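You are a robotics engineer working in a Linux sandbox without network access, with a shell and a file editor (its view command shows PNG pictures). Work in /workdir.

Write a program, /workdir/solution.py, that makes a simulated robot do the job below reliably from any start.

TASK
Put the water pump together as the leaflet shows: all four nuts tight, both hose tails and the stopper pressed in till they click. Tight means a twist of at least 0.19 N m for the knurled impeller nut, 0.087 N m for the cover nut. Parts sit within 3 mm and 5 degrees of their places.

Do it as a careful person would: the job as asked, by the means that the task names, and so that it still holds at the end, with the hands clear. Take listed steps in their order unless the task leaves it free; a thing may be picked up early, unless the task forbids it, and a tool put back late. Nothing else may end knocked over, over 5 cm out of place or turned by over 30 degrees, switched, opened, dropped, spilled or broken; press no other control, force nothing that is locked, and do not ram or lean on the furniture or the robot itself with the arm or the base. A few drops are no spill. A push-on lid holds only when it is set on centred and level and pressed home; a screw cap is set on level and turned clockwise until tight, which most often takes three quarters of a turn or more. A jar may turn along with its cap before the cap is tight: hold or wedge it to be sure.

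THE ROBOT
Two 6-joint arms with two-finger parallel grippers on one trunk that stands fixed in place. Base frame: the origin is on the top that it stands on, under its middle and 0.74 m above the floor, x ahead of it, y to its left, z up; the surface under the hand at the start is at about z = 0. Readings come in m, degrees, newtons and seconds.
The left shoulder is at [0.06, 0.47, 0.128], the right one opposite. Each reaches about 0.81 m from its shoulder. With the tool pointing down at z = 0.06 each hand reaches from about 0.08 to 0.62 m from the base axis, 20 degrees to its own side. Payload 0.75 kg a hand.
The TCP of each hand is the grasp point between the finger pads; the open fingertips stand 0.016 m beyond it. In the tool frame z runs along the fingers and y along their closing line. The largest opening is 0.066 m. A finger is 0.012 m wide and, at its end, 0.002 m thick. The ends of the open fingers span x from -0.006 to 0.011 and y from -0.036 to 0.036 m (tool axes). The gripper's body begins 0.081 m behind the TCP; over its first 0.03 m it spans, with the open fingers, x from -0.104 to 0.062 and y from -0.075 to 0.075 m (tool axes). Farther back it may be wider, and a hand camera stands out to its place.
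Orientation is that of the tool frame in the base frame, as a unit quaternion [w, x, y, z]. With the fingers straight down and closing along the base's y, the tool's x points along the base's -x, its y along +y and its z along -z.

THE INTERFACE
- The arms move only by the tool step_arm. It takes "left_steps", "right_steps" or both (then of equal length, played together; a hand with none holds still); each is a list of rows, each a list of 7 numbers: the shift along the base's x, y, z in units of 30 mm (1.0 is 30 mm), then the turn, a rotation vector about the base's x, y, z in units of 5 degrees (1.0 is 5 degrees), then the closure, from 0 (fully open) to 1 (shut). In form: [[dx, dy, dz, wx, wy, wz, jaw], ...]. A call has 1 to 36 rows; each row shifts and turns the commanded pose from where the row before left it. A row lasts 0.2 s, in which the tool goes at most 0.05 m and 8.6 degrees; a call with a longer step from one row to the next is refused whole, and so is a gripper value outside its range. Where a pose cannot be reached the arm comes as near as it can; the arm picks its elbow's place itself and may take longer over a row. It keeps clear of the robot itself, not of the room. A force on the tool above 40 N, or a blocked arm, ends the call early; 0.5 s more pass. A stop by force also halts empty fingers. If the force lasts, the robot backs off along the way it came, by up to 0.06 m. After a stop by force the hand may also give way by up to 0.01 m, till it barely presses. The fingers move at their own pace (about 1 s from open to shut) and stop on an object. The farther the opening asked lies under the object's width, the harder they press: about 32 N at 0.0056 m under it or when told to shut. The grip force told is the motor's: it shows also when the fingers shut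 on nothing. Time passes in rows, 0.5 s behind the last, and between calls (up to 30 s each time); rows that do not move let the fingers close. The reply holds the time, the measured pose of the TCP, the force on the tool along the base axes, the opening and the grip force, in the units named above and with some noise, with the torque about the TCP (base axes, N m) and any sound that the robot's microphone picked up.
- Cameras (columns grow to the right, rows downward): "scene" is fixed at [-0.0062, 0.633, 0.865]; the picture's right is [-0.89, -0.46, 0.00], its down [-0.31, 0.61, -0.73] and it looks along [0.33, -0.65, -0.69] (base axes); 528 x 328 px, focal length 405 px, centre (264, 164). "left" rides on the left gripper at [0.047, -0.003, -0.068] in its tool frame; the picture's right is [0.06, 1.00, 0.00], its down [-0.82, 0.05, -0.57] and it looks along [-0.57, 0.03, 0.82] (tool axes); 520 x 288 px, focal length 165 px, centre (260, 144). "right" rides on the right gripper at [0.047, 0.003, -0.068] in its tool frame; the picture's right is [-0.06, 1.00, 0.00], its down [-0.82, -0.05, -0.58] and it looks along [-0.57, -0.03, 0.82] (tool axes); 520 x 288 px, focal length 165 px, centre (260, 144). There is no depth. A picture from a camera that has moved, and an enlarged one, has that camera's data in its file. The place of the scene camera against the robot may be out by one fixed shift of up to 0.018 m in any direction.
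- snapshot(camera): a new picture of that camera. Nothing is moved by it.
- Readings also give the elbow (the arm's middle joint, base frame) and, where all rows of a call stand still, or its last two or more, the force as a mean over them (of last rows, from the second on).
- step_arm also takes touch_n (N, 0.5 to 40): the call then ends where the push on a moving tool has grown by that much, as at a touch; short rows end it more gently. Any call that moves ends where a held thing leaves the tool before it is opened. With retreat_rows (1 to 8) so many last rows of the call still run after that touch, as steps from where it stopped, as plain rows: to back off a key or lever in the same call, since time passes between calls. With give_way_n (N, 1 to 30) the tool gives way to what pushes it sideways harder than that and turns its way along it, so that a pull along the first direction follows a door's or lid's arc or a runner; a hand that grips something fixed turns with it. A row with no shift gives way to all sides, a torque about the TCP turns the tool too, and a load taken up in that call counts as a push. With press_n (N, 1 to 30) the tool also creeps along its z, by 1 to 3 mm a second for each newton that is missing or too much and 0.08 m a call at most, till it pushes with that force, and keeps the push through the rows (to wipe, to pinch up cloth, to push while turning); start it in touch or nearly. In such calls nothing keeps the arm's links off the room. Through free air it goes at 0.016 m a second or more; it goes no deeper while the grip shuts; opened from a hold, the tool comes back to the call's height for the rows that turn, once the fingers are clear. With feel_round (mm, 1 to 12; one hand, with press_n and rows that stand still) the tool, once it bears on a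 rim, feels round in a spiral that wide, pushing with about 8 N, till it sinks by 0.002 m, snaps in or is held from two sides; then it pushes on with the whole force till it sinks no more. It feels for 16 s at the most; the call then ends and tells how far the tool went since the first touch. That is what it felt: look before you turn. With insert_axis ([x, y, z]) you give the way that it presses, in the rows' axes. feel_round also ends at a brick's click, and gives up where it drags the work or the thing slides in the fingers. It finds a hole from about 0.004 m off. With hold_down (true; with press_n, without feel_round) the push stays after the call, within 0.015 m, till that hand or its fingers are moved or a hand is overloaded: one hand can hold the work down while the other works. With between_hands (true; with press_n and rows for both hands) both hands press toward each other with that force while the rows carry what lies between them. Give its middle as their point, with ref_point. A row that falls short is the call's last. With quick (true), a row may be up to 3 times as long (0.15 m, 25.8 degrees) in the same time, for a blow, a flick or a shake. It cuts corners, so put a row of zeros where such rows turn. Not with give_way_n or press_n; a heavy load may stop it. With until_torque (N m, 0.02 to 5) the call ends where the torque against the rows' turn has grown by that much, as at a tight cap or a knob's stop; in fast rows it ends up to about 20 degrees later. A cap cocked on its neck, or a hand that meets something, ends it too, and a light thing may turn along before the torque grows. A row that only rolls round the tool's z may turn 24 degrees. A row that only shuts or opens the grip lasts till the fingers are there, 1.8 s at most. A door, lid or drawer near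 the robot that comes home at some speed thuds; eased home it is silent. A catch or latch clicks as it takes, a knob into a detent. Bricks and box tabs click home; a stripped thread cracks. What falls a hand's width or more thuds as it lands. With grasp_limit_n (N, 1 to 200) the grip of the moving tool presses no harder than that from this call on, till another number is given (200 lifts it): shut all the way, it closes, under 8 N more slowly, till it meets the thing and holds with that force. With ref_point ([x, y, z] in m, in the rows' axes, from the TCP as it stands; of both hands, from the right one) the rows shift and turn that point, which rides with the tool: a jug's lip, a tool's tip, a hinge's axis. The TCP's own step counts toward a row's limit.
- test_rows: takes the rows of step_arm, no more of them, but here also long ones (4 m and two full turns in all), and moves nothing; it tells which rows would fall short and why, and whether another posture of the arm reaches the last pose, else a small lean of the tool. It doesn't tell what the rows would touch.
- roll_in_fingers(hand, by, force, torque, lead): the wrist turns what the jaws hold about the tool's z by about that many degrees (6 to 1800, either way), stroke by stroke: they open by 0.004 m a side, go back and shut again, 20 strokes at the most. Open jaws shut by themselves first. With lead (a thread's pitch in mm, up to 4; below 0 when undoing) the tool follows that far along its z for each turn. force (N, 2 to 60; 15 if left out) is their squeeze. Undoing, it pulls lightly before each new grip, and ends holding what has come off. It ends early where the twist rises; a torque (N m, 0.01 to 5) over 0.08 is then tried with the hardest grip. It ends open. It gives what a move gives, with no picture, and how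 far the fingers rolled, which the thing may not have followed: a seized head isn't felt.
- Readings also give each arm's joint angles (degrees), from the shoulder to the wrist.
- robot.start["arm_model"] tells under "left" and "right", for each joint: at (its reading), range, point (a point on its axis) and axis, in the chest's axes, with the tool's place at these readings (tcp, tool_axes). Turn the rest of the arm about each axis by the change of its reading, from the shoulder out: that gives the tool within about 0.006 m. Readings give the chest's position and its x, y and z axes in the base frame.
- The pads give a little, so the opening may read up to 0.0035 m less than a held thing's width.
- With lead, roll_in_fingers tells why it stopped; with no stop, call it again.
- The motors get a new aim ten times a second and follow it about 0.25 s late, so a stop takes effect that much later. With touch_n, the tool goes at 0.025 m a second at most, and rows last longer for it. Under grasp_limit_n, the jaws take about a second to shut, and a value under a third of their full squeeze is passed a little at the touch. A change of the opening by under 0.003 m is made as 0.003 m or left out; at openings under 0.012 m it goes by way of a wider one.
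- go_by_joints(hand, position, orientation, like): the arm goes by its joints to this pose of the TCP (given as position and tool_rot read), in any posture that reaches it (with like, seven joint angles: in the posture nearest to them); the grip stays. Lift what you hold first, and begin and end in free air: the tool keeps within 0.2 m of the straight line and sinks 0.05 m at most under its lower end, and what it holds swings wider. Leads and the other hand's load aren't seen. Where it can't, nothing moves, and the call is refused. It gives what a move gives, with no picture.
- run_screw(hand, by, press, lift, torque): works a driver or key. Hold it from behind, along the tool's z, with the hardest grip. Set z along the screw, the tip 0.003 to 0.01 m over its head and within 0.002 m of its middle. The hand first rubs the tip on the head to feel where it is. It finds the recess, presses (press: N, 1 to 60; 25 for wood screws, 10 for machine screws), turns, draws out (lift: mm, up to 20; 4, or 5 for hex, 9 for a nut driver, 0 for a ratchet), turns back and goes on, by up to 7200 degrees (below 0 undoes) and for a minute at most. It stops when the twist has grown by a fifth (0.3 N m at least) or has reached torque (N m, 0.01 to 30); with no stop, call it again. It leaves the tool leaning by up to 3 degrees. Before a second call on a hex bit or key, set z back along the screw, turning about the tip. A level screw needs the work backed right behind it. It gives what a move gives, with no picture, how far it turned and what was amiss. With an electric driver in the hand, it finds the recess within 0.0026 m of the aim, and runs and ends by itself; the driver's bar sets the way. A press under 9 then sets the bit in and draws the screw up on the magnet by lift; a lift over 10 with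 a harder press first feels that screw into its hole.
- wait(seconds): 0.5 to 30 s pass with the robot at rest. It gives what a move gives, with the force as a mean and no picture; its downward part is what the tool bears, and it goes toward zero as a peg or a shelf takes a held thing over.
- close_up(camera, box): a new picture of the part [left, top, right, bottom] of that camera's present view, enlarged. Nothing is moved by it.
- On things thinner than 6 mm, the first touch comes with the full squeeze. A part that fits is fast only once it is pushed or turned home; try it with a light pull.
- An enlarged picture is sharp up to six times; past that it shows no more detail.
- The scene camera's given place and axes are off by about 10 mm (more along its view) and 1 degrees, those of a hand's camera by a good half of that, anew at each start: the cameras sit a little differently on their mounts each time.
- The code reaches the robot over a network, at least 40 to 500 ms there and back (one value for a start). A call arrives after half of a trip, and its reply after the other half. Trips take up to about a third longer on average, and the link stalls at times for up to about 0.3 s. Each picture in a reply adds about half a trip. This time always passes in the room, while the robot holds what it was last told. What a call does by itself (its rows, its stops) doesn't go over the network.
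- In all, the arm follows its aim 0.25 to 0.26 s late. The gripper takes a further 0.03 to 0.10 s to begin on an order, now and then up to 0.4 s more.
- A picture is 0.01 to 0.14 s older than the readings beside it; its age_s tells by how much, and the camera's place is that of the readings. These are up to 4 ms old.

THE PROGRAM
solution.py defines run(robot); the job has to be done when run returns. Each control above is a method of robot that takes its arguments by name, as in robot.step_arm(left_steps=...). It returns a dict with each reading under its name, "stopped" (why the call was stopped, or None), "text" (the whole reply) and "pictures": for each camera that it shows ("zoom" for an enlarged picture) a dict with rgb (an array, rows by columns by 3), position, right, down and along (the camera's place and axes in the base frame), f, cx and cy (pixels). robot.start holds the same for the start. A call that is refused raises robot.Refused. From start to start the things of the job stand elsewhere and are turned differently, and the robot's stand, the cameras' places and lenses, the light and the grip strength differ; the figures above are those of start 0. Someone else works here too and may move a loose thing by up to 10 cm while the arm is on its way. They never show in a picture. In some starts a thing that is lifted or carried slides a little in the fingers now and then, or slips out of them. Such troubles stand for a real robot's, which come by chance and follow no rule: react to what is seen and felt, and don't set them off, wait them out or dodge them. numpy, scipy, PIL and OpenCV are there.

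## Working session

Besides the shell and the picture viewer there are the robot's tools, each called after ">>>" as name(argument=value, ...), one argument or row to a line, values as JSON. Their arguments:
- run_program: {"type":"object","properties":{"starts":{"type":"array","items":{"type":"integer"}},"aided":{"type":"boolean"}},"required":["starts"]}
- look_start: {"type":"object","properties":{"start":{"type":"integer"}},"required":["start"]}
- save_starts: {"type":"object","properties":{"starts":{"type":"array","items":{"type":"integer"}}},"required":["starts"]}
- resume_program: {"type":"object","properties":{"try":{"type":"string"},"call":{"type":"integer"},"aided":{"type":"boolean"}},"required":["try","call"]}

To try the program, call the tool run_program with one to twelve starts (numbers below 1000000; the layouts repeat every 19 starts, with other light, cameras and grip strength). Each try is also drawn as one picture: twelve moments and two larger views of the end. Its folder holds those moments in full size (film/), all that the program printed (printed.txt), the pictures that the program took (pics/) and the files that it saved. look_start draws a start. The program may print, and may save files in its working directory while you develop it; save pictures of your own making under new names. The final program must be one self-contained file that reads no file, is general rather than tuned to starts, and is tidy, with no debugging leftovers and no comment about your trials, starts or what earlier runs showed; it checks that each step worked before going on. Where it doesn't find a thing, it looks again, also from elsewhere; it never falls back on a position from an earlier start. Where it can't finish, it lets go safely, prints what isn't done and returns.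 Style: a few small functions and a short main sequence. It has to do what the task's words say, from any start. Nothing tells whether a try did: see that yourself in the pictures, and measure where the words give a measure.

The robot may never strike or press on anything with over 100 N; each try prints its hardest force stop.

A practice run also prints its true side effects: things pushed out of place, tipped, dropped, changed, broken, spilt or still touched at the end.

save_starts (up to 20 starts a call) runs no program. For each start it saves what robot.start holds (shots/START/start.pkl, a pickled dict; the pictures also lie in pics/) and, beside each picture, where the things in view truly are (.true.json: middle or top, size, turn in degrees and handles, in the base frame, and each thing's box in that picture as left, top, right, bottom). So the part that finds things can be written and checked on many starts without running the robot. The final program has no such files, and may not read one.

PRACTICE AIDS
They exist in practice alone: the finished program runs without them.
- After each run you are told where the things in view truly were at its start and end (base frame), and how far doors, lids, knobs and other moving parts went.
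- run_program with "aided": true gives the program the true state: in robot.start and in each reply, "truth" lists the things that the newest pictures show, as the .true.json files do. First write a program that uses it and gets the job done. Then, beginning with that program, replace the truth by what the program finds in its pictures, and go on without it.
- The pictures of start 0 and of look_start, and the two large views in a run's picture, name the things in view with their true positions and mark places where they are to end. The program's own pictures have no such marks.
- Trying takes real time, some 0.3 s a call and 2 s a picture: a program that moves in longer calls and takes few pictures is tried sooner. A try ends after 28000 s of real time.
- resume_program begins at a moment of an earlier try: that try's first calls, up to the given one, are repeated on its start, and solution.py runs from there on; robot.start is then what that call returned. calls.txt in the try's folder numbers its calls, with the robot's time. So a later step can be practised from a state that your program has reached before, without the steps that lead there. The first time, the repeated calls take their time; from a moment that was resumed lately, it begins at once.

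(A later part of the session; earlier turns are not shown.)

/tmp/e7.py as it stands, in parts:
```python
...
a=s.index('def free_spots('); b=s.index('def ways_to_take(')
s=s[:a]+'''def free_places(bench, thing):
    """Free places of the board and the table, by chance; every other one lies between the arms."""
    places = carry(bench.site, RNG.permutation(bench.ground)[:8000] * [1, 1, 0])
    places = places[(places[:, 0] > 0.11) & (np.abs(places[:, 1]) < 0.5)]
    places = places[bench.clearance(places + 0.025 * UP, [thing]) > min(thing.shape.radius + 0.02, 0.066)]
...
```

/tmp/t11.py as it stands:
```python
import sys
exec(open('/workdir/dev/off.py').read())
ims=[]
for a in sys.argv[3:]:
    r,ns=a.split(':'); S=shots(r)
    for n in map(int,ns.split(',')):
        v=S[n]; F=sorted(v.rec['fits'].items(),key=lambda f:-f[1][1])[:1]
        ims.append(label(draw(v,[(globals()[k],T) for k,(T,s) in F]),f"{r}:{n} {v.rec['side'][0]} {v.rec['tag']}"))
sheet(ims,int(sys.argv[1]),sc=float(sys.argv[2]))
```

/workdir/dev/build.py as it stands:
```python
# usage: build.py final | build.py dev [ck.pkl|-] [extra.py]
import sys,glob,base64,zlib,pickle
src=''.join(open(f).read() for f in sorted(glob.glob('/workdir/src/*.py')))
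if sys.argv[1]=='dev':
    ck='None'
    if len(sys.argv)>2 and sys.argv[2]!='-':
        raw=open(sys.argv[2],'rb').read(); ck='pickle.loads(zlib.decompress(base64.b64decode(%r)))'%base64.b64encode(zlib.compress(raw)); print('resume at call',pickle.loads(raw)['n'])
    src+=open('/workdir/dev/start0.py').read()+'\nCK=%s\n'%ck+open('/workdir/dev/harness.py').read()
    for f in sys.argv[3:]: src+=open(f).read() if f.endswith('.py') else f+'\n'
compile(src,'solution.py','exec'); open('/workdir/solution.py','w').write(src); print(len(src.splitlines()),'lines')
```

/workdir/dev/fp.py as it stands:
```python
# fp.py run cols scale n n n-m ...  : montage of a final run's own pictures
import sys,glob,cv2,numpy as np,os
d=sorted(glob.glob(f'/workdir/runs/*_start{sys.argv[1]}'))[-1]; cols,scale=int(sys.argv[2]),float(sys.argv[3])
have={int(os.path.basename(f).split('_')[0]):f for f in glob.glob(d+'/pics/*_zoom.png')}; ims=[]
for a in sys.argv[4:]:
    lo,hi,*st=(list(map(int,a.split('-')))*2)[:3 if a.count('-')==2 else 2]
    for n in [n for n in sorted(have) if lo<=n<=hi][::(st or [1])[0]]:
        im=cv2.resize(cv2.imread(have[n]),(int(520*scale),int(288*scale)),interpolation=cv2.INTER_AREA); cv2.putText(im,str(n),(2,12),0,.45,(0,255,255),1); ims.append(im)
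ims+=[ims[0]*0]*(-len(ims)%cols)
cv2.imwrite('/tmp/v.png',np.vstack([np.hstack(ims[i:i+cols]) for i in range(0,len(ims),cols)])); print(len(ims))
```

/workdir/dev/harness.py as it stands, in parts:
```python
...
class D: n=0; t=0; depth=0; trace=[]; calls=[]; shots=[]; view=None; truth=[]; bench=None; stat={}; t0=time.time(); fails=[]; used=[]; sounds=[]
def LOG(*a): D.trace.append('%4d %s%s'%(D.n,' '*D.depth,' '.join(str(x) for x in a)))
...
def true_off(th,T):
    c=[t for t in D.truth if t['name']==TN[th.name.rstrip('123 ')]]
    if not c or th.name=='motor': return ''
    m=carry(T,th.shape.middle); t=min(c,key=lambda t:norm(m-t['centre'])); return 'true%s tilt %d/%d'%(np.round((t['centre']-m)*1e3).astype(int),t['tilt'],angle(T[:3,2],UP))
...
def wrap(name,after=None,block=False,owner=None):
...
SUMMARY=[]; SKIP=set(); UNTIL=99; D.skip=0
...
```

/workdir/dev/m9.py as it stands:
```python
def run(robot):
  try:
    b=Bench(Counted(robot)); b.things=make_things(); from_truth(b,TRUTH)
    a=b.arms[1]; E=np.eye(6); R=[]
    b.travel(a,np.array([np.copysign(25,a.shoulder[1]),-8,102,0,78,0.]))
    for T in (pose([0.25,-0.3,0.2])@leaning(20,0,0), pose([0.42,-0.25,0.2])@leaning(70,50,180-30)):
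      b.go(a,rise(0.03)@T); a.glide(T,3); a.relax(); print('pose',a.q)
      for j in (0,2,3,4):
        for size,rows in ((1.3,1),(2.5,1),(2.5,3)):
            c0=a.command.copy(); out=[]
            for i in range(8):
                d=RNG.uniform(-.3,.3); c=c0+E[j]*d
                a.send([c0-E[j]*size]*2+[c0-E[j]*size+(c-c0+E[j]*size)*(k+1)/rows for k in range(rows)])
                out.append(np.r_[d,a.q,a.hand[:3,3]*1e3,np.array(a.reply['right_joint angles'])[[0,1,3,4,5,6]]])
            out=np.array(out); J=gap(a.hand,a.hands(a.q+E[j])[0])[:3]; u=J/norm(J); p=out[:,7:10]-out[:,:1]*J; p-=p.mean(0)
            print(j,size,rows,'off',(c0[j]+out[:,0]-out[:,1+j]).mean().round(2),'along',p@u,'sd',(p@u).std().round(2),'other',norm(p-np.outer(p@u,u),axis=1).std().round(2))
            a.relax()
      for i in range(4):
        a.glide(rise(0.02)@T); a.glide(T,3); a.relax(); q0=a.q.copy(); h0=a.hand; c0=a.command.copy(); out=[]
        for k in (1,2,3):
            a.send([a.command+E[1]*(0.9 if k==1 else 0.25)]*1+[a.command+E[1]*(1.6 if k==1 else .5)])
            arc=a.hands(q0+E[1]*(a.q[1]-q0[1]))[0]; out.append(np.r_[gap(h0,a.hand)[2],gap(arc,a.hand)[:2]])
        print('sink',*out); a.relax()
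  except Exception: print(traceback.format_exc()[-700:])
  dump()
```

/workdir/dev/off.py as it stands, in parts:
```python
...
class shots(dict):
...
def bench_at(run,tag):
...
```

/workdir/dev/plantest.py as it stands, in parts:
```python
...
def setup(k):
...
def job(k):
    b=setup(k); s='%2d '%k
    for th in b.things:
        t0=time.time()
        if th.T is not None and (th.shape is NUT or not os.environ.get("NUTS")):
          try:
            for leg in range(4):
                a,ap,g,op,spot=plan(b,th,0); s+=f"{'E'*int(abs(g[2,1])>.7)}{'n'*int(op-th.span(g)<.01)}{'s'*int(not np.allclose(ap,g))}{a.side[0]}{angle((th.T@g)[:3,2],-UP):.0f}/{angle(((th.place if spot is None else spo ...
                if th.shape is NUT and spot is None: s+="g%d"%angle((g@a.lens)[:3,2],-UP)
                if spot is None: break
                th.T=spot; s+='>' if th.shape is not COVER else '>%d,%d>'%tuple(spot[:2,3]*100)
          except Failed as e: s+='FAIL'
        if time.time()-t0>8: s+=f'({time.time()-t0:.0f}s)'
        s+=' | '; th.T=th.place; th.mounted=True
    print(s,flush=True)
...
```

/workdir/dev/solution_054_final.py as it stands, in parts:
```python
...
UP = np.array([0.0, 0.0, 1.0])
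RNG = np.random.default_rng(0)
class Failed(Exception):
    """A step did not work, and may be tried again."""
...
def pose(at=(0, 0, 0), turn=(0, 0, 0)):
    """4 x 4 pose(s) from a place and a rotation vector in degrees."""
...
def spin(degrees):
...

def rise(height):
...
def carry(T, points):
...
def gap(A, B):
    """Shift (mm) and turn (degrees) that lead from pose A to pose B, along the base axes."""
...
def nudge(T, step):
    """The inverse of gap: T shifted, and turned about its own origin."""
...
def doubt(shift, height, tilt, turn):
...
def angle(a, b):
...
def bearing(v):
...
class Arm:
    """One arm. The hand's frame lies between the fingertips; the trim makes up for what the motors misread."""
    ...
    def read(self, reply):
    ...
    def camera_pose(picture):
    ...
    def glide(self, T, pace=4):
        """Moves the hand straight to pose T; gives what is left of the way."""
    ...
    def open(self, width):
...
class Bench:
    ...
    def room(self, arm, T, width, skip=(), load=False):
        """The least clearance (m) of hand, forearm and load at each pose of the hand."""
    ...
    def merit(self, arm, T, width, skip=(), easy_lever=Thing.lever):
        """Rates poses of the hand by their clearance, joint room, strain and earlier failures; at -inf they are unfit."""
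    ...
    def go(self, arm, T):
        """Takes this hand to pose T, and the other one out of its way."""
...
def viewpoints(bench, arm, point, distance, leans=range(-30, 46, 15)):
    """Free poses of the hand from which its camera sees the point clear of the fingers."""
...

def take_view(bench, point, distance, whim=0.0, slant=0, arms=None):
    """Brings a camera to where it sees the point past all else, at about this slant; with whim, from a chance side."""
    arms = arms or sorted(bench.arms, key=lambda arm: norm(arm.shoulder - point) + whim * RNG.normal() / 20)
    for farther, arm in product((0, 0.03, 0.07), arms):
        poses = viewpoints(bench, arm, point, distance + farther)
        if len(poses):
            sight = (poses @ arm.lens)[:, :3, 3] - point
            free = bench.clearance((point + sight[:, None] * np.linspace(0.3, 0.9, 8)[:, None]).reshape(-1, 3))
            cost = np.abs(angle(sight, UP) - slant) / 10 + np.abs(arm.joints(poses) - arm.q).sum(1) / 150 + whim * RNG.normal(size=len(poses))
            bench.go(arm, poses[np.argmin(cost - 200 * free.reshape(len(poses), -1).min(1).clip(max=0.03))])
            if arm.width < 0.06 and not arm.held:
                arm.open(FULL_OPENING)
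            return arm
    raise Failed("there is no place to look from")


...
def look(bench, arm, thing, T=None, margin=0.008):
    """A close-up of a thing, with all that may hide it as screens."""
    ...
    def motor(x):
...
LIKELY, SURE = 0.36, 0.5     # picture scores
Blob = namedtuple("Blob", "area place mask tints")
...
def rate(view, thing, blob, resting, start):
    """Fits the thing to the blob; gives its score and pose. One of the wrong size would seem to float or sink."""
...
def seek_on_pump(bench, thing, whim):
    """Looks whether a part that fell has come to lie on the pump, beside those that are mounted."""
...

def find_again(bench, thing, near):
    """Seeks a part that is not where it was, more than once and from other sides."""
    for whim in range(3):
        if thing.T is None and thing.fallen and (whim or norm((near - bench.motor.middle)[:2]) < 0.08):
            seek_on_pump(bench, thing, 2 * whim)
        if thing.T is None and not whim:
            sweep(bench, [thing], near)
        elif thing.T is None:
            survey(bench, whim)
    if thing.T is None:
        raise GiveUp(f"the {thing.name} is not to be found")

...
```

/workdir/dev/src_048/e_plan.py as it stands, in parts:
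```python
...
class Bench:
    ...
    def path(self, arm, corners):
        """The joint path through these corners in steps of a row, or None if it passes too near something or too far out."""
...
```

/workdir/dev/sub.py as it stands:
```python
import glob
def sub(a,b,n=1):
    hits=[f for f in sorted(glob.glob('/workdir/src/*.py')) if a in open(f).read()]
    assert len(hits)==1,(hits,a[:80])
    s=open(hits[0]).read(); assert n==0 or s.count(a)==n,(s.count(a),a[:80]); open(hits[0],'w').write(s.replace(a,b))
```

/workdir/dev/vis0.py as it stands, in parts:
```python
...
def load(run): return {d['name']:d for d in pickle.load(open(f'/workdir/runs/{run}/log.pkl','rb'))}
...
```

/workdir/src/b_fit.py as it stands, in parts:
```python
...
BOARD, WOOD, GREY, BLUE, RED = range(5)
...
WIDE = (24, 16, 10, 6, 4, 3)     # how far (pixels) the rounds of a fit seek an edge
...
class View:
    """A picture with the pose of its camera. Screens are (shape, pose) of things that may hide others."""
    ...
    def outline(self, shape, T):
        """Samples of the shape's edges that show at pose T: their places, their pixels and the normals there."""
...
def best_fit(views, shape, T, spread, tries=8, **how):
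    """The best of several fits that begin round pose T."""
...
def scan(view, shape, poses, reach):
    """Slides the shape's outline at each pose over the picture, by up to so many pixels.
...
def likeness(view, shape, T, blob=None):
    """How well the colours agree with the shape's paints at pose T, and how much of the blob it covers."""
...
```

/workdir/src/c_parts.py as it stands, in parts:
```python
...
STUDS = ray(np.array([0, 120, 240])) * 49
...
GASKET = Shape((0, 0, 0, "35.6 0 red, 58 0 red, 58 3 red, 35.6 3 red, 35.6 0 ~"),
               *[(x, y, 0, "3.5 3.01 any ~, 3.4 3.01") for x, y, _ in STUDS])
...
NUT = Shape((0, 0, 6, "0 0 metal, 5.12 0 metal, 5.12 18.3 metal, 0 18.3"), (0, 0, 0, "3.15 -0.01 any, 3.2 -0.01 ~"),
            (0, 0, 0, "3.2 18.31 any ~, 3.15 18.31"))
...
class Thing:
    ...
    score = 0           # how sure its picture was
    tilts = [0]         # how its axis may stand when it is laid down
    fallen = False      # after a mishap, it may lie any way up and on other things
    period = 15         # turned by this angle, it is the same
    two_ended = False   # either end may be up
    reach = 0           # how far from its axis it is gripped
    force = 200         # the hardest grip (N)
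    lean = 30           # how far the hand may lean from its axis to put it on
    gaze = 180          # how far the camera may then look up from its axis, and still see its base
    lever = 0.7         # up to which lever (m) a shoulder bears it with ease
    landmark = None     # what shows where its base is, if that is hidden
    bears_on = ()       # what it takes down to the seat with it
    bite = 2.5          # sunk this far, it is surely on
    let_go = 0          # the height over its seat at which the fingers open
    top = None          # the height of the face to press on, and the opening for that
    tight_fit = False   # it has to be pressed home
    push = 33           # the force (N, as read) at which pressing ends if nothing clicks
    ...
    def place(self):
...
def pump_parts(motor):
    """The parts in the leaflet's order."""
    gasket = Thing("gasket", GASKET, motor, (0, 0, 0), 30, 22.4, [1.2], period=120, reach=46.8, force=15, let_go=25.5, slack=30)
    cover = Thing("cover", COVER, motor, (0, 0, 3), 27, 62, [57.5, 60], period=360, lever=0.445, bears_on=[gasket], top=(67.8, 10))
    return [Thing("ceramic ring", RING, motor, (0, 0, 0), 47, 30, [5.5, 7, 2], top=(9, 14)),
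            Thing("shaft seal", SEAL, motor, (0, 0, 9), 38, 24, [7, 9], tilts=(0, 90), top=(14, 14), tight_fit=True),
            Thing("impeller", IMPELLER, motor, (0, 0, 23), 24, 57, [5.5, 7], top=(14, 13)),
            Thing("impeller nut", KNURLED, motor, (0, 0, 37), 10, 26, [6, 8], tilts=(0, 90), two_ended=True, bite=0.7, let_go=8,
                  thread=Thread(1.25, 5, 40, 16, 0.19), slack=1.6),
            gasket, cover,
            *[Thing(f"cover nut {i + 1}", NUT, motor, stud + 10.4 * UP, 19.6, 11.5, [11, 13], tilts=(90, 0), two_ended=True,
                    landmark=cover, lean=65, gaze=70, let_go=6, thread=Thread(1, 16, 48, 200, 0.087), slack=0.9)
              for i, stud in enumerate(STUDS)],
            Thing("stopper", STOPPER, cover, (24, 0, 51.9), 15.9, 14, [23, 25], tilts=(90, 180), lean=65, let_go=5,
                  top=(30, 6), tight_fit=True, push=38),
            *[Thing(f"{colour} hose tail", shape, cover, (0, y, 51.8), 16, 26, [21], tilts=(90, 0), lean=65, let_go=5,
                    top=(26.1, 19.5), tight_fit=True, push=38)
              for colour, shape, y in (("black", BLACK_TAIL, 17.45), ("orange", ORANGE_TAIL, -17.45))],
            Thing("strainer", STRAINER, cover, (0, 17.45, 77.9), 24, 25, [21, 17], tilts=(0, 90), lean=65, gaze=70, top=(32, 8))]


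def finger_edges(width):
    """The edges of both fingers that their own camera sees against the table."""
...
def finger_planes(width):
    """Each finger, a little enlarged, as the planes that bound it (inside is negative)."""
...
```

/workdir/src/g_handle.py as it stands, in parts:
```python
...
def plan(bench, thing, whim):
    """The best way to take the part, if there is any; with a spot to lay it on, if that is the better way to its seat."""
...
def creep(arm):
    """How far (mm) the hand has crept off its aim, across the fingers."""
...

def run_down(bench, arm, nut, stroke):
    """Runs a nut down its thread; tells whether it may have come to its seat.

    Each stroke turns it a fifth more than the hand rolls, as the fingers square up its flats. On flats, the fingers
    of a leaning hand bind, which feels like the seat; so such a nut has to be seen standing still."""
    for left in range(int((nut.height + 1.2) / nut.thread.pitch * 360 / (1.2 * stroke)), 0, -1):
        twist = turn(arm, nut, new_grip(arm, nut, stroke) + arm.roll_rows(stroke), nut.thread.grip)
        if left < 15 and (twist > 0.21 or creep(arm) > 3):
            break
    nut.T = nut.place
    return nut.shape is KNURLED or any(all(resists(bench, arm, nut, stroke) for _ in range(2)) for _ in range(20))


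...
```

```bash
cd /workdir; sed -i 's|(th.shape is NUT or not os.environ.get("NUTS"))|(not os.environ.get("ONLY") or str(b.things.index(th)) in os.environ["ONLY"].split(","))|; s|if th.shape is NUT and spot is None|if spot is None|' dev/plantest.py
export OMP_NUM_THREADS=1; ONLY=9,10,11,12 python3 dev/plantest.py | sed 's/ |  / /g; s/| *|/|/g' | sort -n > /tmp/p_a.txt
python3 - <<'E'
exec(open('/workdir/dev/sub.py').read())
sub('''    gaze = 180          # how''','''    gaze = 85           # how''')
E
ONLY=9,10,11,12 python3 dev/plantest.py | sed 's/ |  / /g; s/| *|/|/g' | sort -n > /tmp/p_b.txt; sed -i 's/([0-9]*s)//g' /tmp/p_?.txt; diff /tmp/p_a.txt /tmp/p_b.txt | grep '^[<>]' | sed 's/  */ /g'
```

```text
< 1 | | | Er0/0>r45/45g79 | El15/15>l45/45g80 | r30/60g94 | l30/30g65 | 
< 2 | | | Er45/15>r45/45g10 | r25/45g10 | r30/60g94 | r30/60g25 | 
< 3 | | | r30/60g94 | l45/45g80 | El15/15>r45/45g10 | l15/15g50 | 
< 4 | | | r15/15>r45/45g79 | Er15/45>l45/45g9 | sr21/15>r45/45g10 | l30/30g65 | 
< 5 | | | r45/45g79 | l30/60g24 | Esl45/30>r45/45g79 | l15/15g20 | 
< 6 | | | r15/15>r45/45g79 | r33/60g25 | El30/15>l30/60g24 | l30/30g65 | 
< 7 | | | r45/45g79 | r15/15>r45/45g10 | r47/45g10 | l30/60g24 | 
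< 8 | | | r0/0>r45/45g10 | r15/0>r45/45g79 | r45/45g10 | l15/0>l45/45g9 | 
< 9 | | | sl45/45>l45/45g80 | r30/60g25 | r30/60g25 | l15/15g20 | 
< 10 | | | r45/45g79 | r45/45g79 | r0/0>r30/60g25 | l30/30g65 | 
< 11 | | | r0/0>r45/45g79 | r30/60g94 | r30/60g25 | l15/15g50 | 
> 1 | | | Er0/0>r45/45g79 | l15/0>l45/45g80 | r0/0>r45/45g79 | l30/30g65 | 
> 2 | | | Er45/0>r45/45g79 | r25/45g10 | r45/45g10 | r30/60g25 | 
> 3 | | | r0/0>r45/45g10 | l45/45g80 | El15/15>l45/45g9 | l15/15g50 | 
> 4 | | | r15/15>r45/45g10 | r0/0>r45/45g79 | sr21/15>r45/45g79 | l30/30g65 | 
> 5 | | | r45/45g79 | l30/60g24 | Esl45/15>l45/45g80 | l15/15g20 | 
> 6 | | | r15/15>r45/45g79 | r33/60g25 | l15/0>l30/60g24 | l30/30g65 | 
> 7 | | | r45/45g79 | r15/15>r45/45g79 | r47/45g10 | l30/60g24 | 
> 8 | | | r0/0>r45/45g79 | r15/0>r45/45g79 | r45/45g10 | l15/0>l45/45g9 | 
> 9 | | | sl33/30>l45/45g9 | r30/60g25 | r30/60g25 | l15/15g20 | 
> 10 | | | r45/45g79 | r45/45g79 | r0/0>r45/45g79 | l30/30g65 | 
> 11 | | | r0/0>r45/45g79 | r30/60g25 | r30/60g25 | l15/15g50 | 
< 13 | | | r45/45g79 | Er15/0>r45/45g79 | r45/45g79 | l15/15g50 | 
> 13 | | | r45/45g79 | Er15/0>r45/45g10 | r45/45g79 | l15/15g50 | 
< 15 | | | r30/60g94 | r31/45g10 | l45/45>l30/60g24 | r30/30g64 | 
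< 16 | | | r0/0>r45/45g79 | l15/15>l45/45g9 | r33/60g25 | l28/60g24 | 
> 15 | | | r47/45g79 | r31/45g10 | l45/45>r45/45g79 | r30/30g64 | 
> 16 | | | r0/0>r45/45g79 | El15/15>l45/45g80 | r33/60g25 | l28/60g24 | 
```

```bash
cd /workdir; cat dev/drop.py | head -40; python3 dev/fp.py 302 5 0.55 430-520-2; cat src/e_plan.py
```

```text
# lets parts fall on purpose, to try the recovery
DROP={}; D.rng=None
_travel=Bench.travel
def travel_(b,arm,q):
    th=arm.held
    if th is None or not DROP.get(th.name): return _travel(b,arm,q)
    DROP[th.name]-=1; drive=arm.drive
    def cut(path,*a):
        k=int(np.clip(len(path)*D.rng.uniform(0.15,0.9),1,len(path))); drive(path[:k]); arm.open(arm.width+0.012)
        LOG('DROP',th.name,arm.hand[:3,3]*1e3); SUMMARY.append('D'); raise Failed('dropped')
    arm.drive=cut
    try: _travel(b,arm,q)
    finally: del arm.drive
Bench.travel=travel_
_run2=run
def run(robot):
    D.rng=np.random.default_rng(int(robot.start['pictures']['scene']['rgb'].sum()))
    if D.rng.random()<SHARE: DROP.update({t.name:int(D.rng.random()<EACH) for t in pump_parts(None)})
    _run2(robot)
FLIP=set(); _fetch=fetch
def fetch(b,th,whim):
    if th.name in FLIP:
        FLIP.remove(th.name); SUMMARY.append('F'); LOG('FLIP'); DROP[th.name]=0
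        grips,cost=th.grips(); take=at_rest(b,th,th.T,grips,0.012)-cost[:,None]
        for T in free_spots(b,th):
            T=pose(carry(T,th.shape.middle)+[0,0,0.055])@spin(RNG.uniform(0,360))@pose(turn=[0,120,0])@pose(-th.shape.middle)
            there=at_rest(b,th,T,grips,0.012); m=take.max(2)+there.max(2)
            if m.max()>-30: break
        if m.max()>-30:
            a,k=np.unravel_index(m.argmax(),m.shape); th.T=th.T@th.symmetries()[take[a,k].argmax()]
            arm=b.arms[a]; pick(b,th,Way(arm,grips[k],grips[k],th.span(grips[k])+0.012,None)); spot=T@th.symmetries()[there[a,k].argmax()]
            set_down(b,arm,spot@inv(arm.hold)); th.lose(); find_again(b,th,spot[:3,3])
    return _fetch(b,th,whim)
_run3=run
def run(robot):
    r=np.random.default_rng(int(robot.start['pictures']['scene']['rgb'].sum())+1)
    if r.random()<FLIPS: FLIP.update(['ceramic ring','shaft seal','impeller'])
    _run3(robot)
FLIPS=0
RAKE=set(); _fetch4=fetch
10

# ---------------------------------------------------------------- the bench, and ways through it

TRUNK = Shape((0, 0, 0, "0 0 any, 68 0 any, 68 70 any, 35 70 any, 35 900 any, 0 900"))
ARM_BASE = Shape((0, 0, 0, "0 0 any, 120 0 any, 120 25 any, 75 25 any, 75 235 any, 0 235"))
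KEEP_OFF = Shape((0, 0, 0, "0 0 any, 122 0 any, 122 65 any, 0 65"))     # the robot lets a hand no nearer to its arm's base
MOTOR_BOXES = [((0, 0, -0.119), (0.07, 0.07, 0.006)), ((-0.055, 0, -0.06), (0.025, 0.035, 0.03))]


def box_distance(points, T, middle, half):
    return (np.abs(carry(inv(T), points) - middle) - half).max(1)


class Bench:
    """All that is known of the work place. Boxes are (pose, middle, half size), balls (x, y, z, radius)."""

    def __init__(self, robot):
        self.arms, self.motor = [Arm(robot, side) for side in ("left", "right")], Thing("motor", MOTOR, mounted=True, period=360)
        self.arms[0].other, self.arms[1].other = self.arms[::-1]
        self.things, self.site, self.bumps, self.balked = pump_parts(self.motor), np.eye(4), 0, []
        self.board, self.leaflet, self.balls, self.ground = None, None, np.zeros((0, 4)), np.zeros((0, 3))

    def solids(self, skip=()):
        skip = [*skip, *[arm.held for arm in self.arms]]
        body = [] if self.motor.T is None else [(MOTOR_BODY, self.motor.T)]
        return body + [(t.shape, t.T) for t in [self.motor, *self.things] if t.T is not None and t not in skip]

    def clearance(self, points, skip=()):
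        """How far points are from all that stands on the table."""
        d, boxes = np.full(len(points), 0.07), [self.leaflet] if self.leaflet else []
        if self.motor.T is not None:
            boxes += [(self.motor.T, *box) for box in MOTOR_BOXES]
        for shape, T in self.solids(skip) + [(TRUNK, np.eye(4))] + [(ARM_BASE, pose(a.shoulder * [1, 1, 0])) for a in self.arms]:
            near = np.flatnonzero(((points - carry(T, shape.middle)) ** 2).sum(1) < (shape.radius + 0.06) ** 2)
            d[near] = np.minimum(d[near], shape.distance(carry(inv(T), points[near])))
        low = np.flatnonzero(points[:, 2] < 0.08)
        d[low] = np.minimum(d[low], (cdist(points[low], self.balls[:, :3]) - self.balls[:, 3]).min(1, initial=1))
        return np.min([d] + [box_distance(points, *box) for box in boxes], 0)

    def floor(self, points):
        """How far points are from the table and the board."""
        return np.minimum(points[:, 2], box_distance(points, *self.board) if self.board else points[:, 2] - BOARD_TOP)

    def room(self, arm, T, width, skip=(), load=False):
        """The least clearance (m) of hand, forearm and load at each pose of the hand."""
        T, points = T.reshape(-1, 4, 4), hand_points(width)
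        if load and arm.held:
            outline = carry(arm.hold, arm.held.shape.fixed[0][::5])
            points = np.r_[points, np.c_[outline, np.zeros(len(outline))]]
        elbow, wrist, _ = forward(arm.joints(T))
        links = arm.shoulder + np.stack([wrist + (elbow - wrist) * u for u in (0, 0.2, 0.4)], 1)
        world = np.concatenate([carry(T, points[:, :3]), links], 1).reshape(-1, 3)
        d = np.min([self.clearance(world, skip), self.floor(world), KEEP_OFF.distance(world - arm.shoulder * [1, 1, 0])], 0)
        return (d.reshape(len(T), -1) - np.r_[points[:, 3], [0.035] * 3]).min(1)

    def merit(self, arm, T, width, skip=(), easy_lever=Thing.lever):
        """Rates poses of the hand by their clearance, joint room, strain and earlier failures; at -inf they are unfit."""
        shape, T = T.shape[:-2], T.reshape(-1, 4, 4)
        q, room = arm.joints(T), np.zeros(len(T))
        slack, strain = joint_room(q), (lever(q) - easy_lever).clip(0) / 0.025
        for some in np.array_split(np.flatnonzero(slack > 2), len(T) // 400 + 1):
            if len(some):
                room[some] = self.room(arm, T[some], width, skip) / MM
        balked = sum(norm(((T - tried) @ rise(-0.06))[:, :3, 3], axis=1) < 0.025 for tried in self.balked)
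        cost = 2 / np.maximum(room, 0.1) + 12 / np.maximum(slack, 1) + strain ** 3 + 4 * balked
        return np.where(room > 0.6, -cost, -np.inf).reshape(shape)

    def passable(self, arm, a, b, ends, margin):
        """Whether the arm keeps this margin between two postures, or less near the ends of its way, and bears its load."""
        path = np.r_[ends, arm.steps(a, b, 0.5)]
        T, levers = arm.hands(path), lever(path)
        if arm.held and levers.max() > max(arm.held.lever + 0.02, *levers[:2]) + 0.008:
            return False
        room = self.room(arm, T, arm.width, load=True)
        return np.all(room > (room[:2] + 10 * margin * cdist(T[:, :3, 3], T[:2, :3, 3])).min(1).clip(max=margin) - 0.004)

    def route(self, arm, q):
        """The corners of a free way to these joint angles. Branches grow upward from both ends till two can be joined."""
        ends, trees = np.array([arm.aim, q]), ([[arm.aim]], [[q]])
        for tries in range(800):
            margin, spread = np.interp(tries, [100, 300, 700], [0.025, 0.013, 0.008]), min(2 + tries / 6, 16)
            if self.passable(arm, trees[0][-1][-1], trees[1][-1][-1], ends, margin):
                return trees[0][-1] + trees[1][-1][::-1]
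            for tree in trees:
                branch = tree[int(len(tree) * RNG.random() ** 4)]
                swing = RNG.normal(size=6) * [1, 0, 1, 0.5, 1, 2] * RNG.random() - RNG.uniform(0, 2.5) * np.eye(6)[1]
                corner = np.clip(branch[-1] + spread * swing, JOINT_LOW, JOINT_HIGH)
                if self.passable(arm, branch[-1], corner, ends, margin):
                    tree.append([*branch, corner])
        self.balked += list(arm.hands(ends))
        raise Failed(f"there is no free way for the {arm.side} arm")

    def travel(self, arm, q):
        """Takes the arm to these joint angles."""
        corners = self.route(arm, q)
        path = np.concatenate([arm.steps(a, b, 0.55 if arm.held else 1) for a, b in zip(corners, corners[1:])])
        arm.bias = np.zeros(6)
        try:
            arm.drive(path)
        except HeldUp as trouble:
            self.bumps += 1
            raise (Failed if self.bumps < 6 else GiveUp)(trouble)
        if arm.adrift or np.any(np.abs(arm.aim - arm.q) > [0.6, 1.5, 1.5, 0.6, 0.8, 0.6]):
            arm.anchor()

    def park(self, arm):
        self.travel(arm, np.array([np.copysign(12, arm.shoulder[1]), -22, 92, 0, 95, 0]))

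    def go(self, arm, T):
        """Takes this hand to pose T, and the other one out of its way."""
        if arm.other.q[0] * np.sign(arm.other.shoulder[1]) < 8:
            self.park(arm.other)
        self.travel(arm, arm.reach(T))
```

View /tmp/v.png

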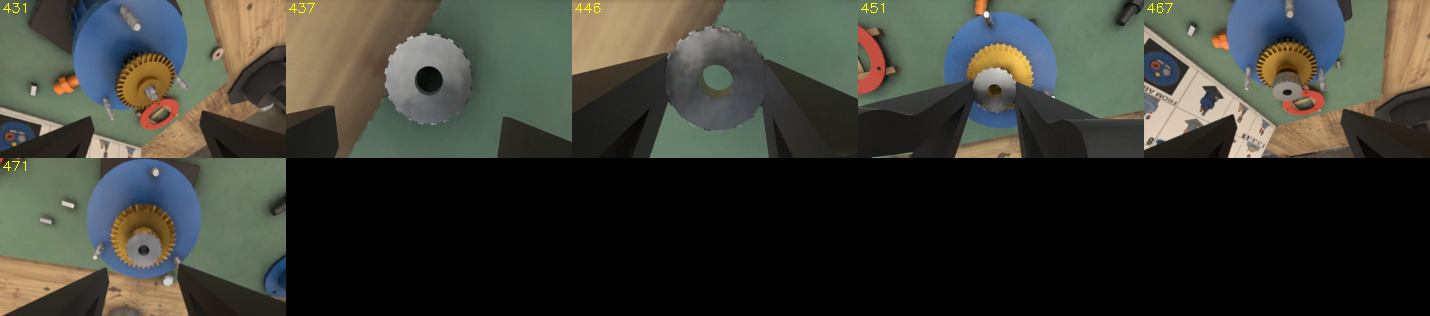

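```bash
cd /workdir; python3 - <<'E'
import glob,cv2,numpy as np,os
fs=sorted(glob.glob('runs/054_start302/pics/*_zoom.png'),key=lambda f:int(os.path.basename(f).split('_')[0]))
o=[]
for f in fs:
    n=int(os.path.basename(f).split('_')[0])
    if n<540: continue
    im=cv2.imread(f).astype(int); red=((im[...,2]>1.9*im[...,1])&(im[...,2]>70)&(im[...,1]<1.45*im[...,0])).sum()
    if red>900: o.append(n)
print(o); os.system('python3 dev/fp.py 302 4 0.7 '+' '.join(map(str,o[:20])))
E
```

```text
20
[551, 558, 560, 567, 578, 584, 588, 590, 596, 598, 615, 617, 623, 654, 760, 769, 771, 813, 815, 847, 888, 892, 898, 995, 1008, 1015, 1023, 1029, 1059, 1062, 1065, 1070, 1072, 1074, 1079, 1081, 1083, 1085, 1088, 1108, 1117, 1119, 1122, 1127]
```

View /tmp/v.png

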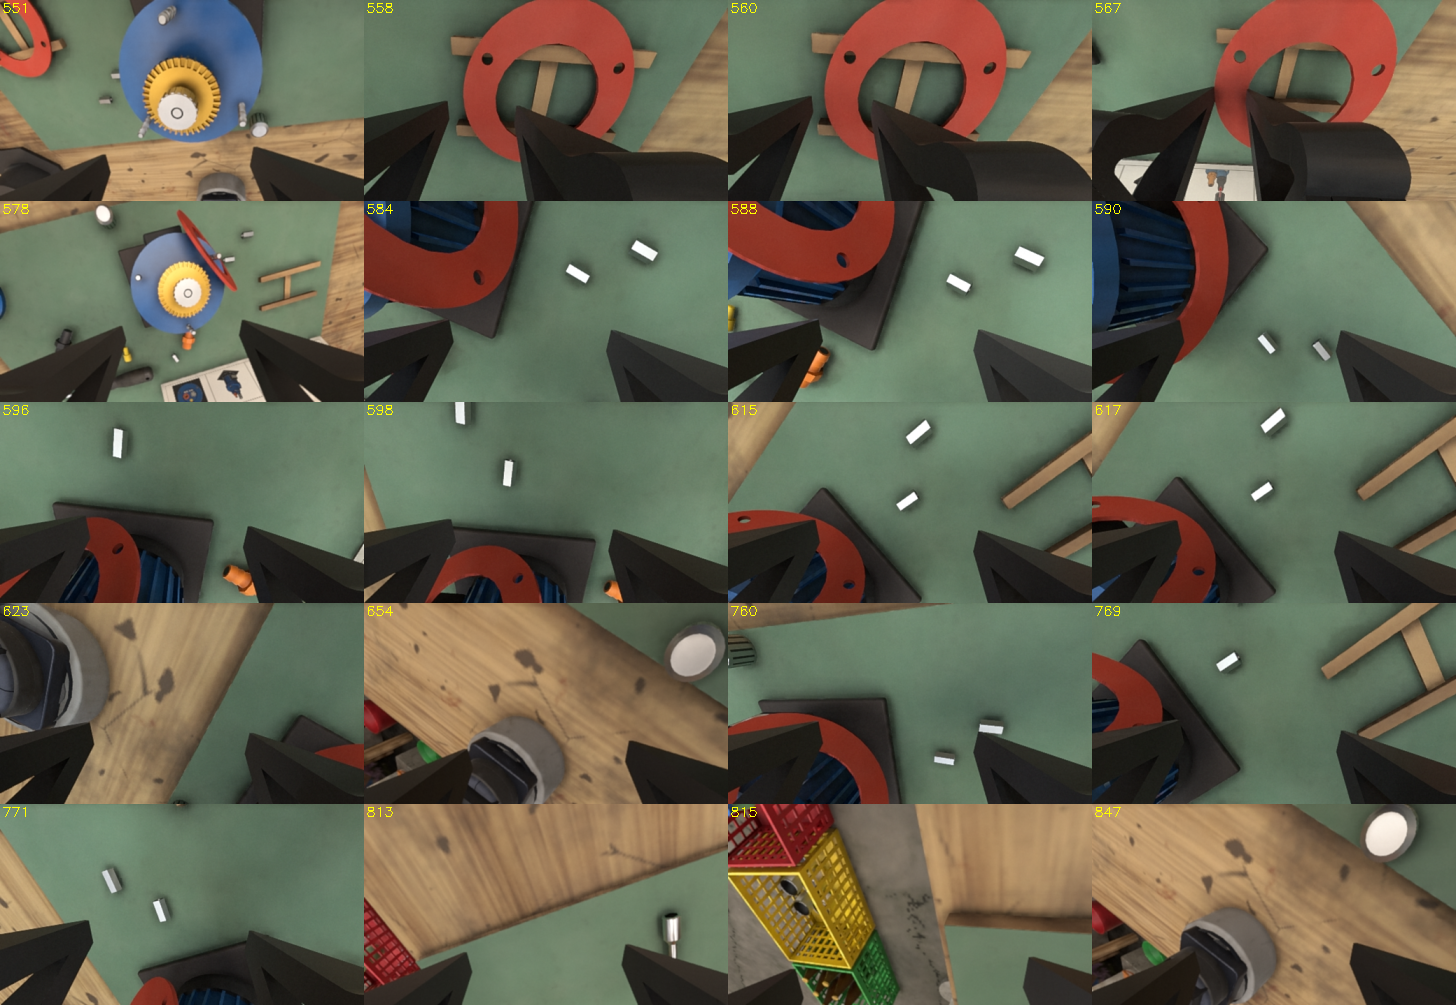

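```bash
cd /workdir; python3 - <<'E'
exec(open('/workdir/dev/sub.py').read())
sub('''def take_view(bench, point, distance, whim=0.0, slant=0, arms=None):
    """Brings a camera to where it sees the point past all else, at about this slant; with whim, from a chance side."""''',
'''def take_view(bench, point, distance, whim=0.0, slant=0, axis=UP, arms=None):
    """Brings a camera to where it sees the point past all else, at about this slant to the axis; with whim, from a chance side."""''')
sub("np.abs(angle(sight, UP) - slant) / 10","np.abs(angle(sight, axis) - slant) / 10")
sub('''def find_again(bench, thing, near):''','''def seek_on_studs(bench, gasket, whim):
    """Looks whether the gasket hangs from a stud, down the motor's side, where it hardly shows from above."""
    for hanging in bench.motor.T @ spin(bearing(STUDS.T)) @ pose([0.057, 0, -0.018], [0, 68, 0]):
        view = look(bench, take_view(bench, hanging[:3, 3], 0.18, whim, axis=hanging[:3, 2]), gasket, hanging, 0.03)
        red = Blob(None, None, view.tints == RED, [RED])
        starts = nudge(hanging, RNG.normal(size=(30, 6)) * doubt(4, 4, 6, 6))
        score, T, _ = max((rate(view, gasket, red, start, start) for start in starts), key=itemgetter(0))
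        if score > LIKELY:
            gasket.score, gasket.T = score, T
            return


def find_again(bench, thing, near):''')
sub('''            seek_on_pump(bench, thing, 2 * whim)
''','''            seek_on_pump(bench, thing, 2 * whim)
            if thing.T is None and thing.shape is GASKET:
                seek_on_studs(bench, thing, whim)
''')
E
cat > /tmp/t8.py <<'E'
import sys; sys.argv=['x']
exec(open('/workdir/dev/plantest.py').read().split('def job')[0])
for k in (17,4,7):
  for i in range(3):
    b=setup(k)
    for th in b.things[:4]: th.T=th.place; th.mounted=True
    g=b.things[4]; H=b.motor.T@spin(120*i)@pose([0.057,0,-0.018],[0,68,0]); g.T=H@spin(40); s=f'{k} x={b.motor.T[0,3]:.2f} stud {i}: '
    best=min((angle((viewpoints(b,a,H[:3,3],.18)@a.lens)[:,:3,3]-H[:3,3],H[:3,2]).min(initial=180).round(),a.side) for a in sorted(b.arms,key=lambda a:norm(a.shoulder-H[:3,3]))[:1]); s+=str(best)
    for leg in range(3):
        w=plan(b,g,0)
        if w is None: s+=' NONE'; break
        s+=f" {w.arm.side[0]}{angle((g.T@w.grip)[:3,2],-UP):.0f} open {w.opening*1e3:.0f} room {b.room(w.arm,g.T@w.approach,w.opening,[g])[0]*1e3:.1f}"
        if w.spot is None: break
        g.T=w.spot; s+=' >'
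    print(s,flush=True)
E
OMP_NUM_THREADS=1 timeout 500 python3 /tmp/t8.py
```

```text
17 x=0.28 stud 0: (np.float64(42.0), 'right') NONE
17 x=0.28 stud 1: (np.float64(8.0), 'left') l68 open 34 room 4.1
17 x=0.28 stud 2: (np.float64(8.0), 'right') r39 open 34 room 5.1
4 x=0.33 stud 0: (np.float64(45.0), 'right') l28 open 34 room 10.4 > l0 open 34 room -0.8
4 x=0.33 stud 1: (np.float64(6.0), 'left') l39 open 34 room 5.1
4 x=0.33 stud 2: (np.float64(6.0), 'right') r39 open 34 room 5.1
7 x=0.23 stud 0: (np.float64(38.0), 'right') r42 open 34 room 7.9
7 x=0.23 stud 1: (np.float64(10.0), 'left') l38 open 34 room 4.1
7 x=0.23 stud 2: (np.float64(10.0), 'right') r39 open 34 room 5.1
```

```bash
cd /workdir; cat > dev/hang.py <<'E'
D.hang=None
_put_on=put_on
def put_on(b,arm,th):
    if th.shape is GASKET and D.hang is not None:
        k,D.hang=D.hang,None
        for i in range(3):
            T=pose(carry(b.motor.T,STUDS[(k+i)%3]/49*.068)-b.motor.T[:3,3])@th.place@rise(.06)@inv(arm.hold)
            if b.merit(arm,T[None],arm.width)[0]>-30:
                b.go(arm,T); arm.glide(rise(-.02)@T); arm.open(arm.width+.015); arm.glide(T); SUMMARY.append(f'H{(k+i)%3}'); LOG('HANG'); raise Failed('dropped')
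    return _put_on(b,arm,th)
_sight5=sight
def sight(b,arm,th,*a):
    r=_sight5(b,arm,th,*a)
    if th.shape is NUT and th.mounted:
        m=carry(th.place,th.shape.middle); c=[t for t in D.truth if t['name']=='cover nut' and norm(m-t['centre'])<.025]
        LOG('FLATS %.2f seen %.0f true %.0f z %.4f tw %.2f creep %.1f'%(r[1],bearing(r[0][:2,0])%60,(c[0]['yaw']+30)%60 if c else np.nan,c[0]['centre'][2] if c else 0,arm.twist,creep(arm)))
    return r
wrap('resists',lambda r,*a:str(r)); wrap('run_down',lambda r,*a:str(r),True); wrap('seek_on_studs',lambda r,b,g,*a:f'{g.score:.2f} '+('' if g.T is None else f'{gap(b.motor.T,g.T)[:3]} '+true_off(g,g.T)),True)
_run5=run
def run(robot):
    r=np.random.default_rng(int(robot.start['pictures']['scene']['rgb'].sum()))
    if r.random()<HANGS: D.hang=int(r.choice([0,1,1,2,2]))
    _run5(robot)
E
cp -r src dev/src_056; python3 dev/build.py dev - dev/hang.py "HANGS=0.5" "SKIP.update(['ceramic ring','shaft seal','impeller','impeller nut'])" "UNTIL=9" && time OMP_NUM_THREADS=1 timeout 560 python3 dev/smoke.py 39 2>&1 | tail -8
```

```text
1988 lines
['4:p1', '5:k2p1', '6:p1s1', '7:s1!1', '8:s1!1', '9:k2p1P1']
 263   stroke_plan cover nut 1 left lean 20 stroke 48
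 294   !! check_hold Failed('the cover nut 2 is not in the fingers')
 303   stroke_plan cover nut 2 left lean 15 stroke 48
 333   !! check_hold Failed('the cover nut 3 is not in the fingers')
 342   stroke_plan cover nut 3 right lean 15 stroke 48
 401   press_plan stopper left lean 8
real	0m14.481s
user	0m14.286s
sys	0m0.094s
```

```bash
cd /workdir; cat > /tmp/t9.py <<'E'
import json,os
exec(open('/workdir/dev/off.py').read())
b=bench_at('053_start251','6'); arm=b.arms[0]; lens=arm.lens; d='/workdir/runs/055_start308/pics/'
ims=[]
for n,w in ((760,.0129),(766,.0105),(773,.0126),(779,.0105),(786,.0126),(805,.0108),(812,.0141),(818,.0108),(825,.0135)):
    p=json.load(open(d+f'{n}_zoom.json')); p['rgb']=cv2.imread(d+f'{n}_zoom.png')[...,::-1].copy()
    C=Arm.camera_pose(p); v=View(p,lens,[])
    if n==760:
        T,s=best_fit([v],finger_edges(w),np.eye(4),doubt(6,6,.35,.35),200,reaches=WIDE); lens=inv(T)@lens; print('lens',s)
    hand=C@inv(lens); v=View(p,C,[pl@inv(hand) for pl in finger_planes(w)])
    if n==760:
        T0=pose(carry(hand,[0,0,-.001])-[0,0,.017]); T0=max((best_fit([v],NUT,T0@spin(a),doubt(4,4,5,8),40,reaches=(24,16,10,6,4,3)) for a in NUT.rolls),key=itemgetter(1))[0]
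    out=[]
    for k in range(5):
        P=nudge(T0,RNG.normal(size=6)*doubt(1.2,1,1,30)); sp=doubt(2,2,2,8)
        T,s=max((best_fit([v],NUT,P@spin(a),sp,6,reaches=(24,16,10,6,4,3)) for a in NUT.rolls),key=itemgetter(1))
        out.append('%.2f/%.2f %2.0f'%(s,likeness(v,NUT,T)[0],bearing(T[:2,0])%60))
    print(n,v.f,' | '.join(out))
E
OMP_NUM_THREADS=1 python3 /tmp/t9.py
```

```text
lens 0.86219575088068
760 713.1 0.80/0.76 12 | 0.78/0.76 12 | 0.78/0.76 12 | 0.78/0.75 12 | 0.79/0.76 13
766 713.1 0.53/0.58  4 | 0.64/0.45 34 | 0.50/0.78 15 | 0.76/0.51  3 | 0.48/0.71 48
773 713.1 0.80/0.77 13 | 0.80/0.77 12 | 0.75/0.77 12 | 0.80/0.77 12 | 0.79/0.77 12
779 713.1 0.55/0.81 11 | 0.58/0.71  4 | 0.53/0.74 40 | 0.51/0.79 38 | 0.45/0.70 32
786 713.1 0.78/0.79 13 | 0.46/0.78 10 | 0.79/0.79 12 | 0.79/0.79 12 | 0.79/0.79 12
805 713.1 0.53/0.80 38 | 0.51/0.78 54 | 0.48/0.73 56 | 0.44/0.71 14 | 0.49/0.77 49
812 713.1 0.69/0.77 13 | 0.80/0.76 12 | 0.79/0.77 13 | 0.80/0.77 13 | 0.81/0.76 13
818 713.1 0.41/0.72 56 | 0.50/0.26 55 | 0.70/0.57  5 | 0.53/0.44 44 | 0.77/0.50 45
825 713.1 0.82/0.72 12 | 0.81/0.72 12 | 0.82/0.72 12 | 0.80/0.72 12 | 0.81/0.72 12
```

```bash
cd /workdir; cat > /tmp/t10.py <<'E'
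import json,os
exec(open('/workdir/dev/off.py').read())
cv2.setNumThreads(1)
def flats(v,P):
    starts=scan(v,NUT,P@spin(np.arange(0,60,5)),v.f/15)
    return max((best_fit([v],NUT,T,doubt(.5,2,2,4),4,reaches=(9,6,4,3)) for T in starts),key=itemgetter(1))
b=bench_at('053_start251','6'); arm=b.arms[0]; lens=arm.lens; d='/workdir/runs/055_start308/pics/'
for n,w in ((760,.0129),(766,.0105),(773,.0126),(779,.0105),(786,.0126),(805,.0108),(812,.0141),(818,.0108),(825,.0135)):
    p=json.load(open(d+f'{n}_zoom.json')); p['rgb']=cv2.imread(d+f'{n}_zoom.png')[...,::-1].copy()
    C=Arm.camera_pose(p); v=View(p,lens,[])
    if n==760:
        T,s=best_fit([v],finger_edges(w),np.eye(4),doubt(6,6,.35,.35),200,reaches=WIDE); lens=inv(T)@lens
    hand=C@inv(lens); v=View(p,C,[pl@inv(hand) for pl in finger_planes(w)])
    if n==760:
        T0=pose(carry(hand,[0,0,-.001])-[0,0,.017]); T0=max((best_fit([v],NUT,T0@spin(a),doubt(4,4,5,8),40,reaches=(24,16,10,6,4,3)) for a in NUT.rolls),key=itemgetter(1))[0]
    out=[]; t0=time.time()
    for k in range(5):
        T,s=flats(v,nudge(T0,RNG.normal(size=6)*doubt(1.2,1,1,30)))
        out.append('%.2f %2.0f'%(s,bearing(T[:2,0])%60))
    print(n,' | '.join(out),gap(T0,T)[:5],'%.1fs'%((time.time()-t0)/5))
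def job(d):
    run=d.split('/')[-1]; S=shots(run); res=[]
    for n in S:
        r=S.get(n)
        if 'NUT' in r['fits'] and r['tag'].startswith('cover nut'):
            T0,s0=r['fits']['NUT']
            if .14<T0[2,3]<.166 and T0[2,2]>.95 and angle(r['T'][:3,3]-T0[:3,3],UP)<55:
                v=S[n]; o=[flats(v,nudge(T0,RNG.normal(size=6)*doubt(1.2,1,1,30))) for _ in range(2)]
                res+=[(run[-3:],n,s0,s,(gap(T0,T)[5]+30)%60-30) for T,s in o]
    return res
from multiprocessing import Pool
A=sum(Pool(2).map(job,sorted(glob.glob('/workdir/runs/05[23]_*'))),[])
print(len(A),np.percentile([a[3] for a in A],[0,5,25,50]),np.percentile([abs(a[4]) for a in A],[50,90,99,100]))
for a in A:
    if abs(a[4])>4 or a[3]<.5: print(a[0],a[1],'%.2f %.2f %.0f'%a[2:])
E
OMP_NUM_THREADS=1 python3 /tmp/t10.py
```

```text
760 0.80 13 | 0.80 13 | 0.78 13 | 0.78 13 | 0.78 13 [-0.18  0.27  0.12  0.56  0.56] 0.2s
766 0.49 11 | 0.72  2 | 0.48 57 | 0.75  0 | 0.67 10 [ 0.75 -2.93 -0.34 -2.46  2.29] 0.2s
773 0.78 12 | 0.77 12 | 0.68 13 | 0.80 12 | 0.79 13 [-0.35  0.14 -0.24  2.46  2.29] 0.2s
779 0.65  4 | 0.48 45 | 0.73  4 | 0.46 31 | 0.65  6 [ 0.81 -2.74  2.51 -0.99  4.26] 0.2s
786 0.78 12 | 0.76 13 | 0.61 12 | 0.77 12 | 0.77 12 [-0.57  0.18 -0.2   0.25  0.57] 0.2s
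805 0.43  3 | 0.47 33 | 0.68  2 | 0.43 60 | 0.51 23 [ 2.98 -2.8   0.4  -0.93  3.87] 0.2s
812 0.78 13 | 0.78 13 | 0.79 13 | 0.76 13 | 0.80 13 [ 0.04  0.11 -0.23  1.47  2.62] 0.2s
818 0.69  3 | 0.54 30 | 0.74  3 | 0.46 17 | 0.71  3 [ 1.86  8.67 -2.48  2.4   2.07] 0.2s
825 0.81 12 | 0.82 12 | 0.81 12 | 0.81 12 | 0.80 12 [-0.32  0.74 -0.37  1.04  0.36] 0.2s
106 [0.56 0.63 0.67 0.71] [0.12 0.39 2.06 2.19]
```

```bash
cd /workdir; python3 - <<'E'
s=open('/tmp/t10.py').read()
s=s.split('def job')[0].replace("T,s=flats(v,nudge(T0,RNG.normal(size=6)*doubt(1.2,1,1,30)))","P=nudge(T0,RNG.normal(size=6)*doubt(1.2,1,1,30)); P=pose(-hand[:3,1]*carry(inv(hand)@P,[0,0,.016])[1])@P; T,s=flats(v,P)").replace("range(5):","range(8):")
s+='''
    if n in(766,805,818):
        im=v.rgb[...,::-1].copy()
        for X,c in((P,(0,0,255)),(T,(0,255,0))):
            for x,y in v.outline(NUT,X)[1].astype(int): cv2.circle(im,(x,y),0,c)
        globals().setdefault('ims',[]).append(cv2.resize(im[:140,120:340],None,fx=2.4,fy=2.4))
cv2.imwrite('/tmp/v.png',np.hstack(ims))
'''
open('/tmp/t11.py','w').write(s)
E
OMP_NUM_THREADS=1 python3 /tmp/t11.py
```

```text
760 0.79 12 | 0.79 13 | 0.80 13 | 0.78 13 | 0.78 13 | 0.79 12 | 0.79 13 | 0.78 12 [-0.13  0.16 -0.05  0.55  0.49] 0.3s
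766 0.66  1 | 0.66  1 | 0.65  1 | 0.65  1 | 0.65  2 | 0.66  2 | 0.65  1 | 0.72  2 [ 1.66  9.19 -3.53  2.19  0.05] 0.3s
773 0.80 12 | 0.80 12 | 0.80 12 | 0.80 13 | 0.80 12 | 0.76 12 | 0.63 15 | 0.79 12 [-0.33 -0.02 -0.49  2.48  2.42] 0.3s
779 0.66  0 | 0.67  1 | 0.71  2 | 0.70  3 | 0.71  2 | 0.69  0 | 0.69  2 | 0.68  3 [ 1.69  9.19 -2.16  1.54 -0.21] 0.3s
786 0.78 13 | 0.77 13 | 0.79 12 | 0.79 13 | 0.78 12 | 0.78 13 | 0.73 12 | 0.75 12 [-0.69  0.76  0.34  3.74  2.34] 0.3s
805 0.63  0 | 0.69  1 | 0.63  1 | 0.67 59 | 0.39 41 | 0.67  0 | 0.67  0 | 0.63 60 [ 0.64  9.18 -1.69  0.92  2.55] 0.3s
812 0.80 12 | 0.79 13 | 0.80 12 | 0.74 13 | 0.78 12 | 0.78 13 | 0.78 12 | 0.81 13 [-0.02  0.15 -0.86  2.76  2.59] 0.3s
818 0.72  3 | 0.73  4 | 0.72  3 | 0.70  3 | 0.68  3 | 0.73  3 | 0.65  3 | 0.71  3 [ 1.91  8.6  -2.87  2.33  2.08] 0.3s
825 0.78 12 | 0.82 12 | 0.82 12 | 0.80 12 | 0.82 12 | 0.81 12 | 0.82 12 | 0.77 12 [ 0.21 -0.87 -1.41 -1.85 -0.44] 0.3s
```

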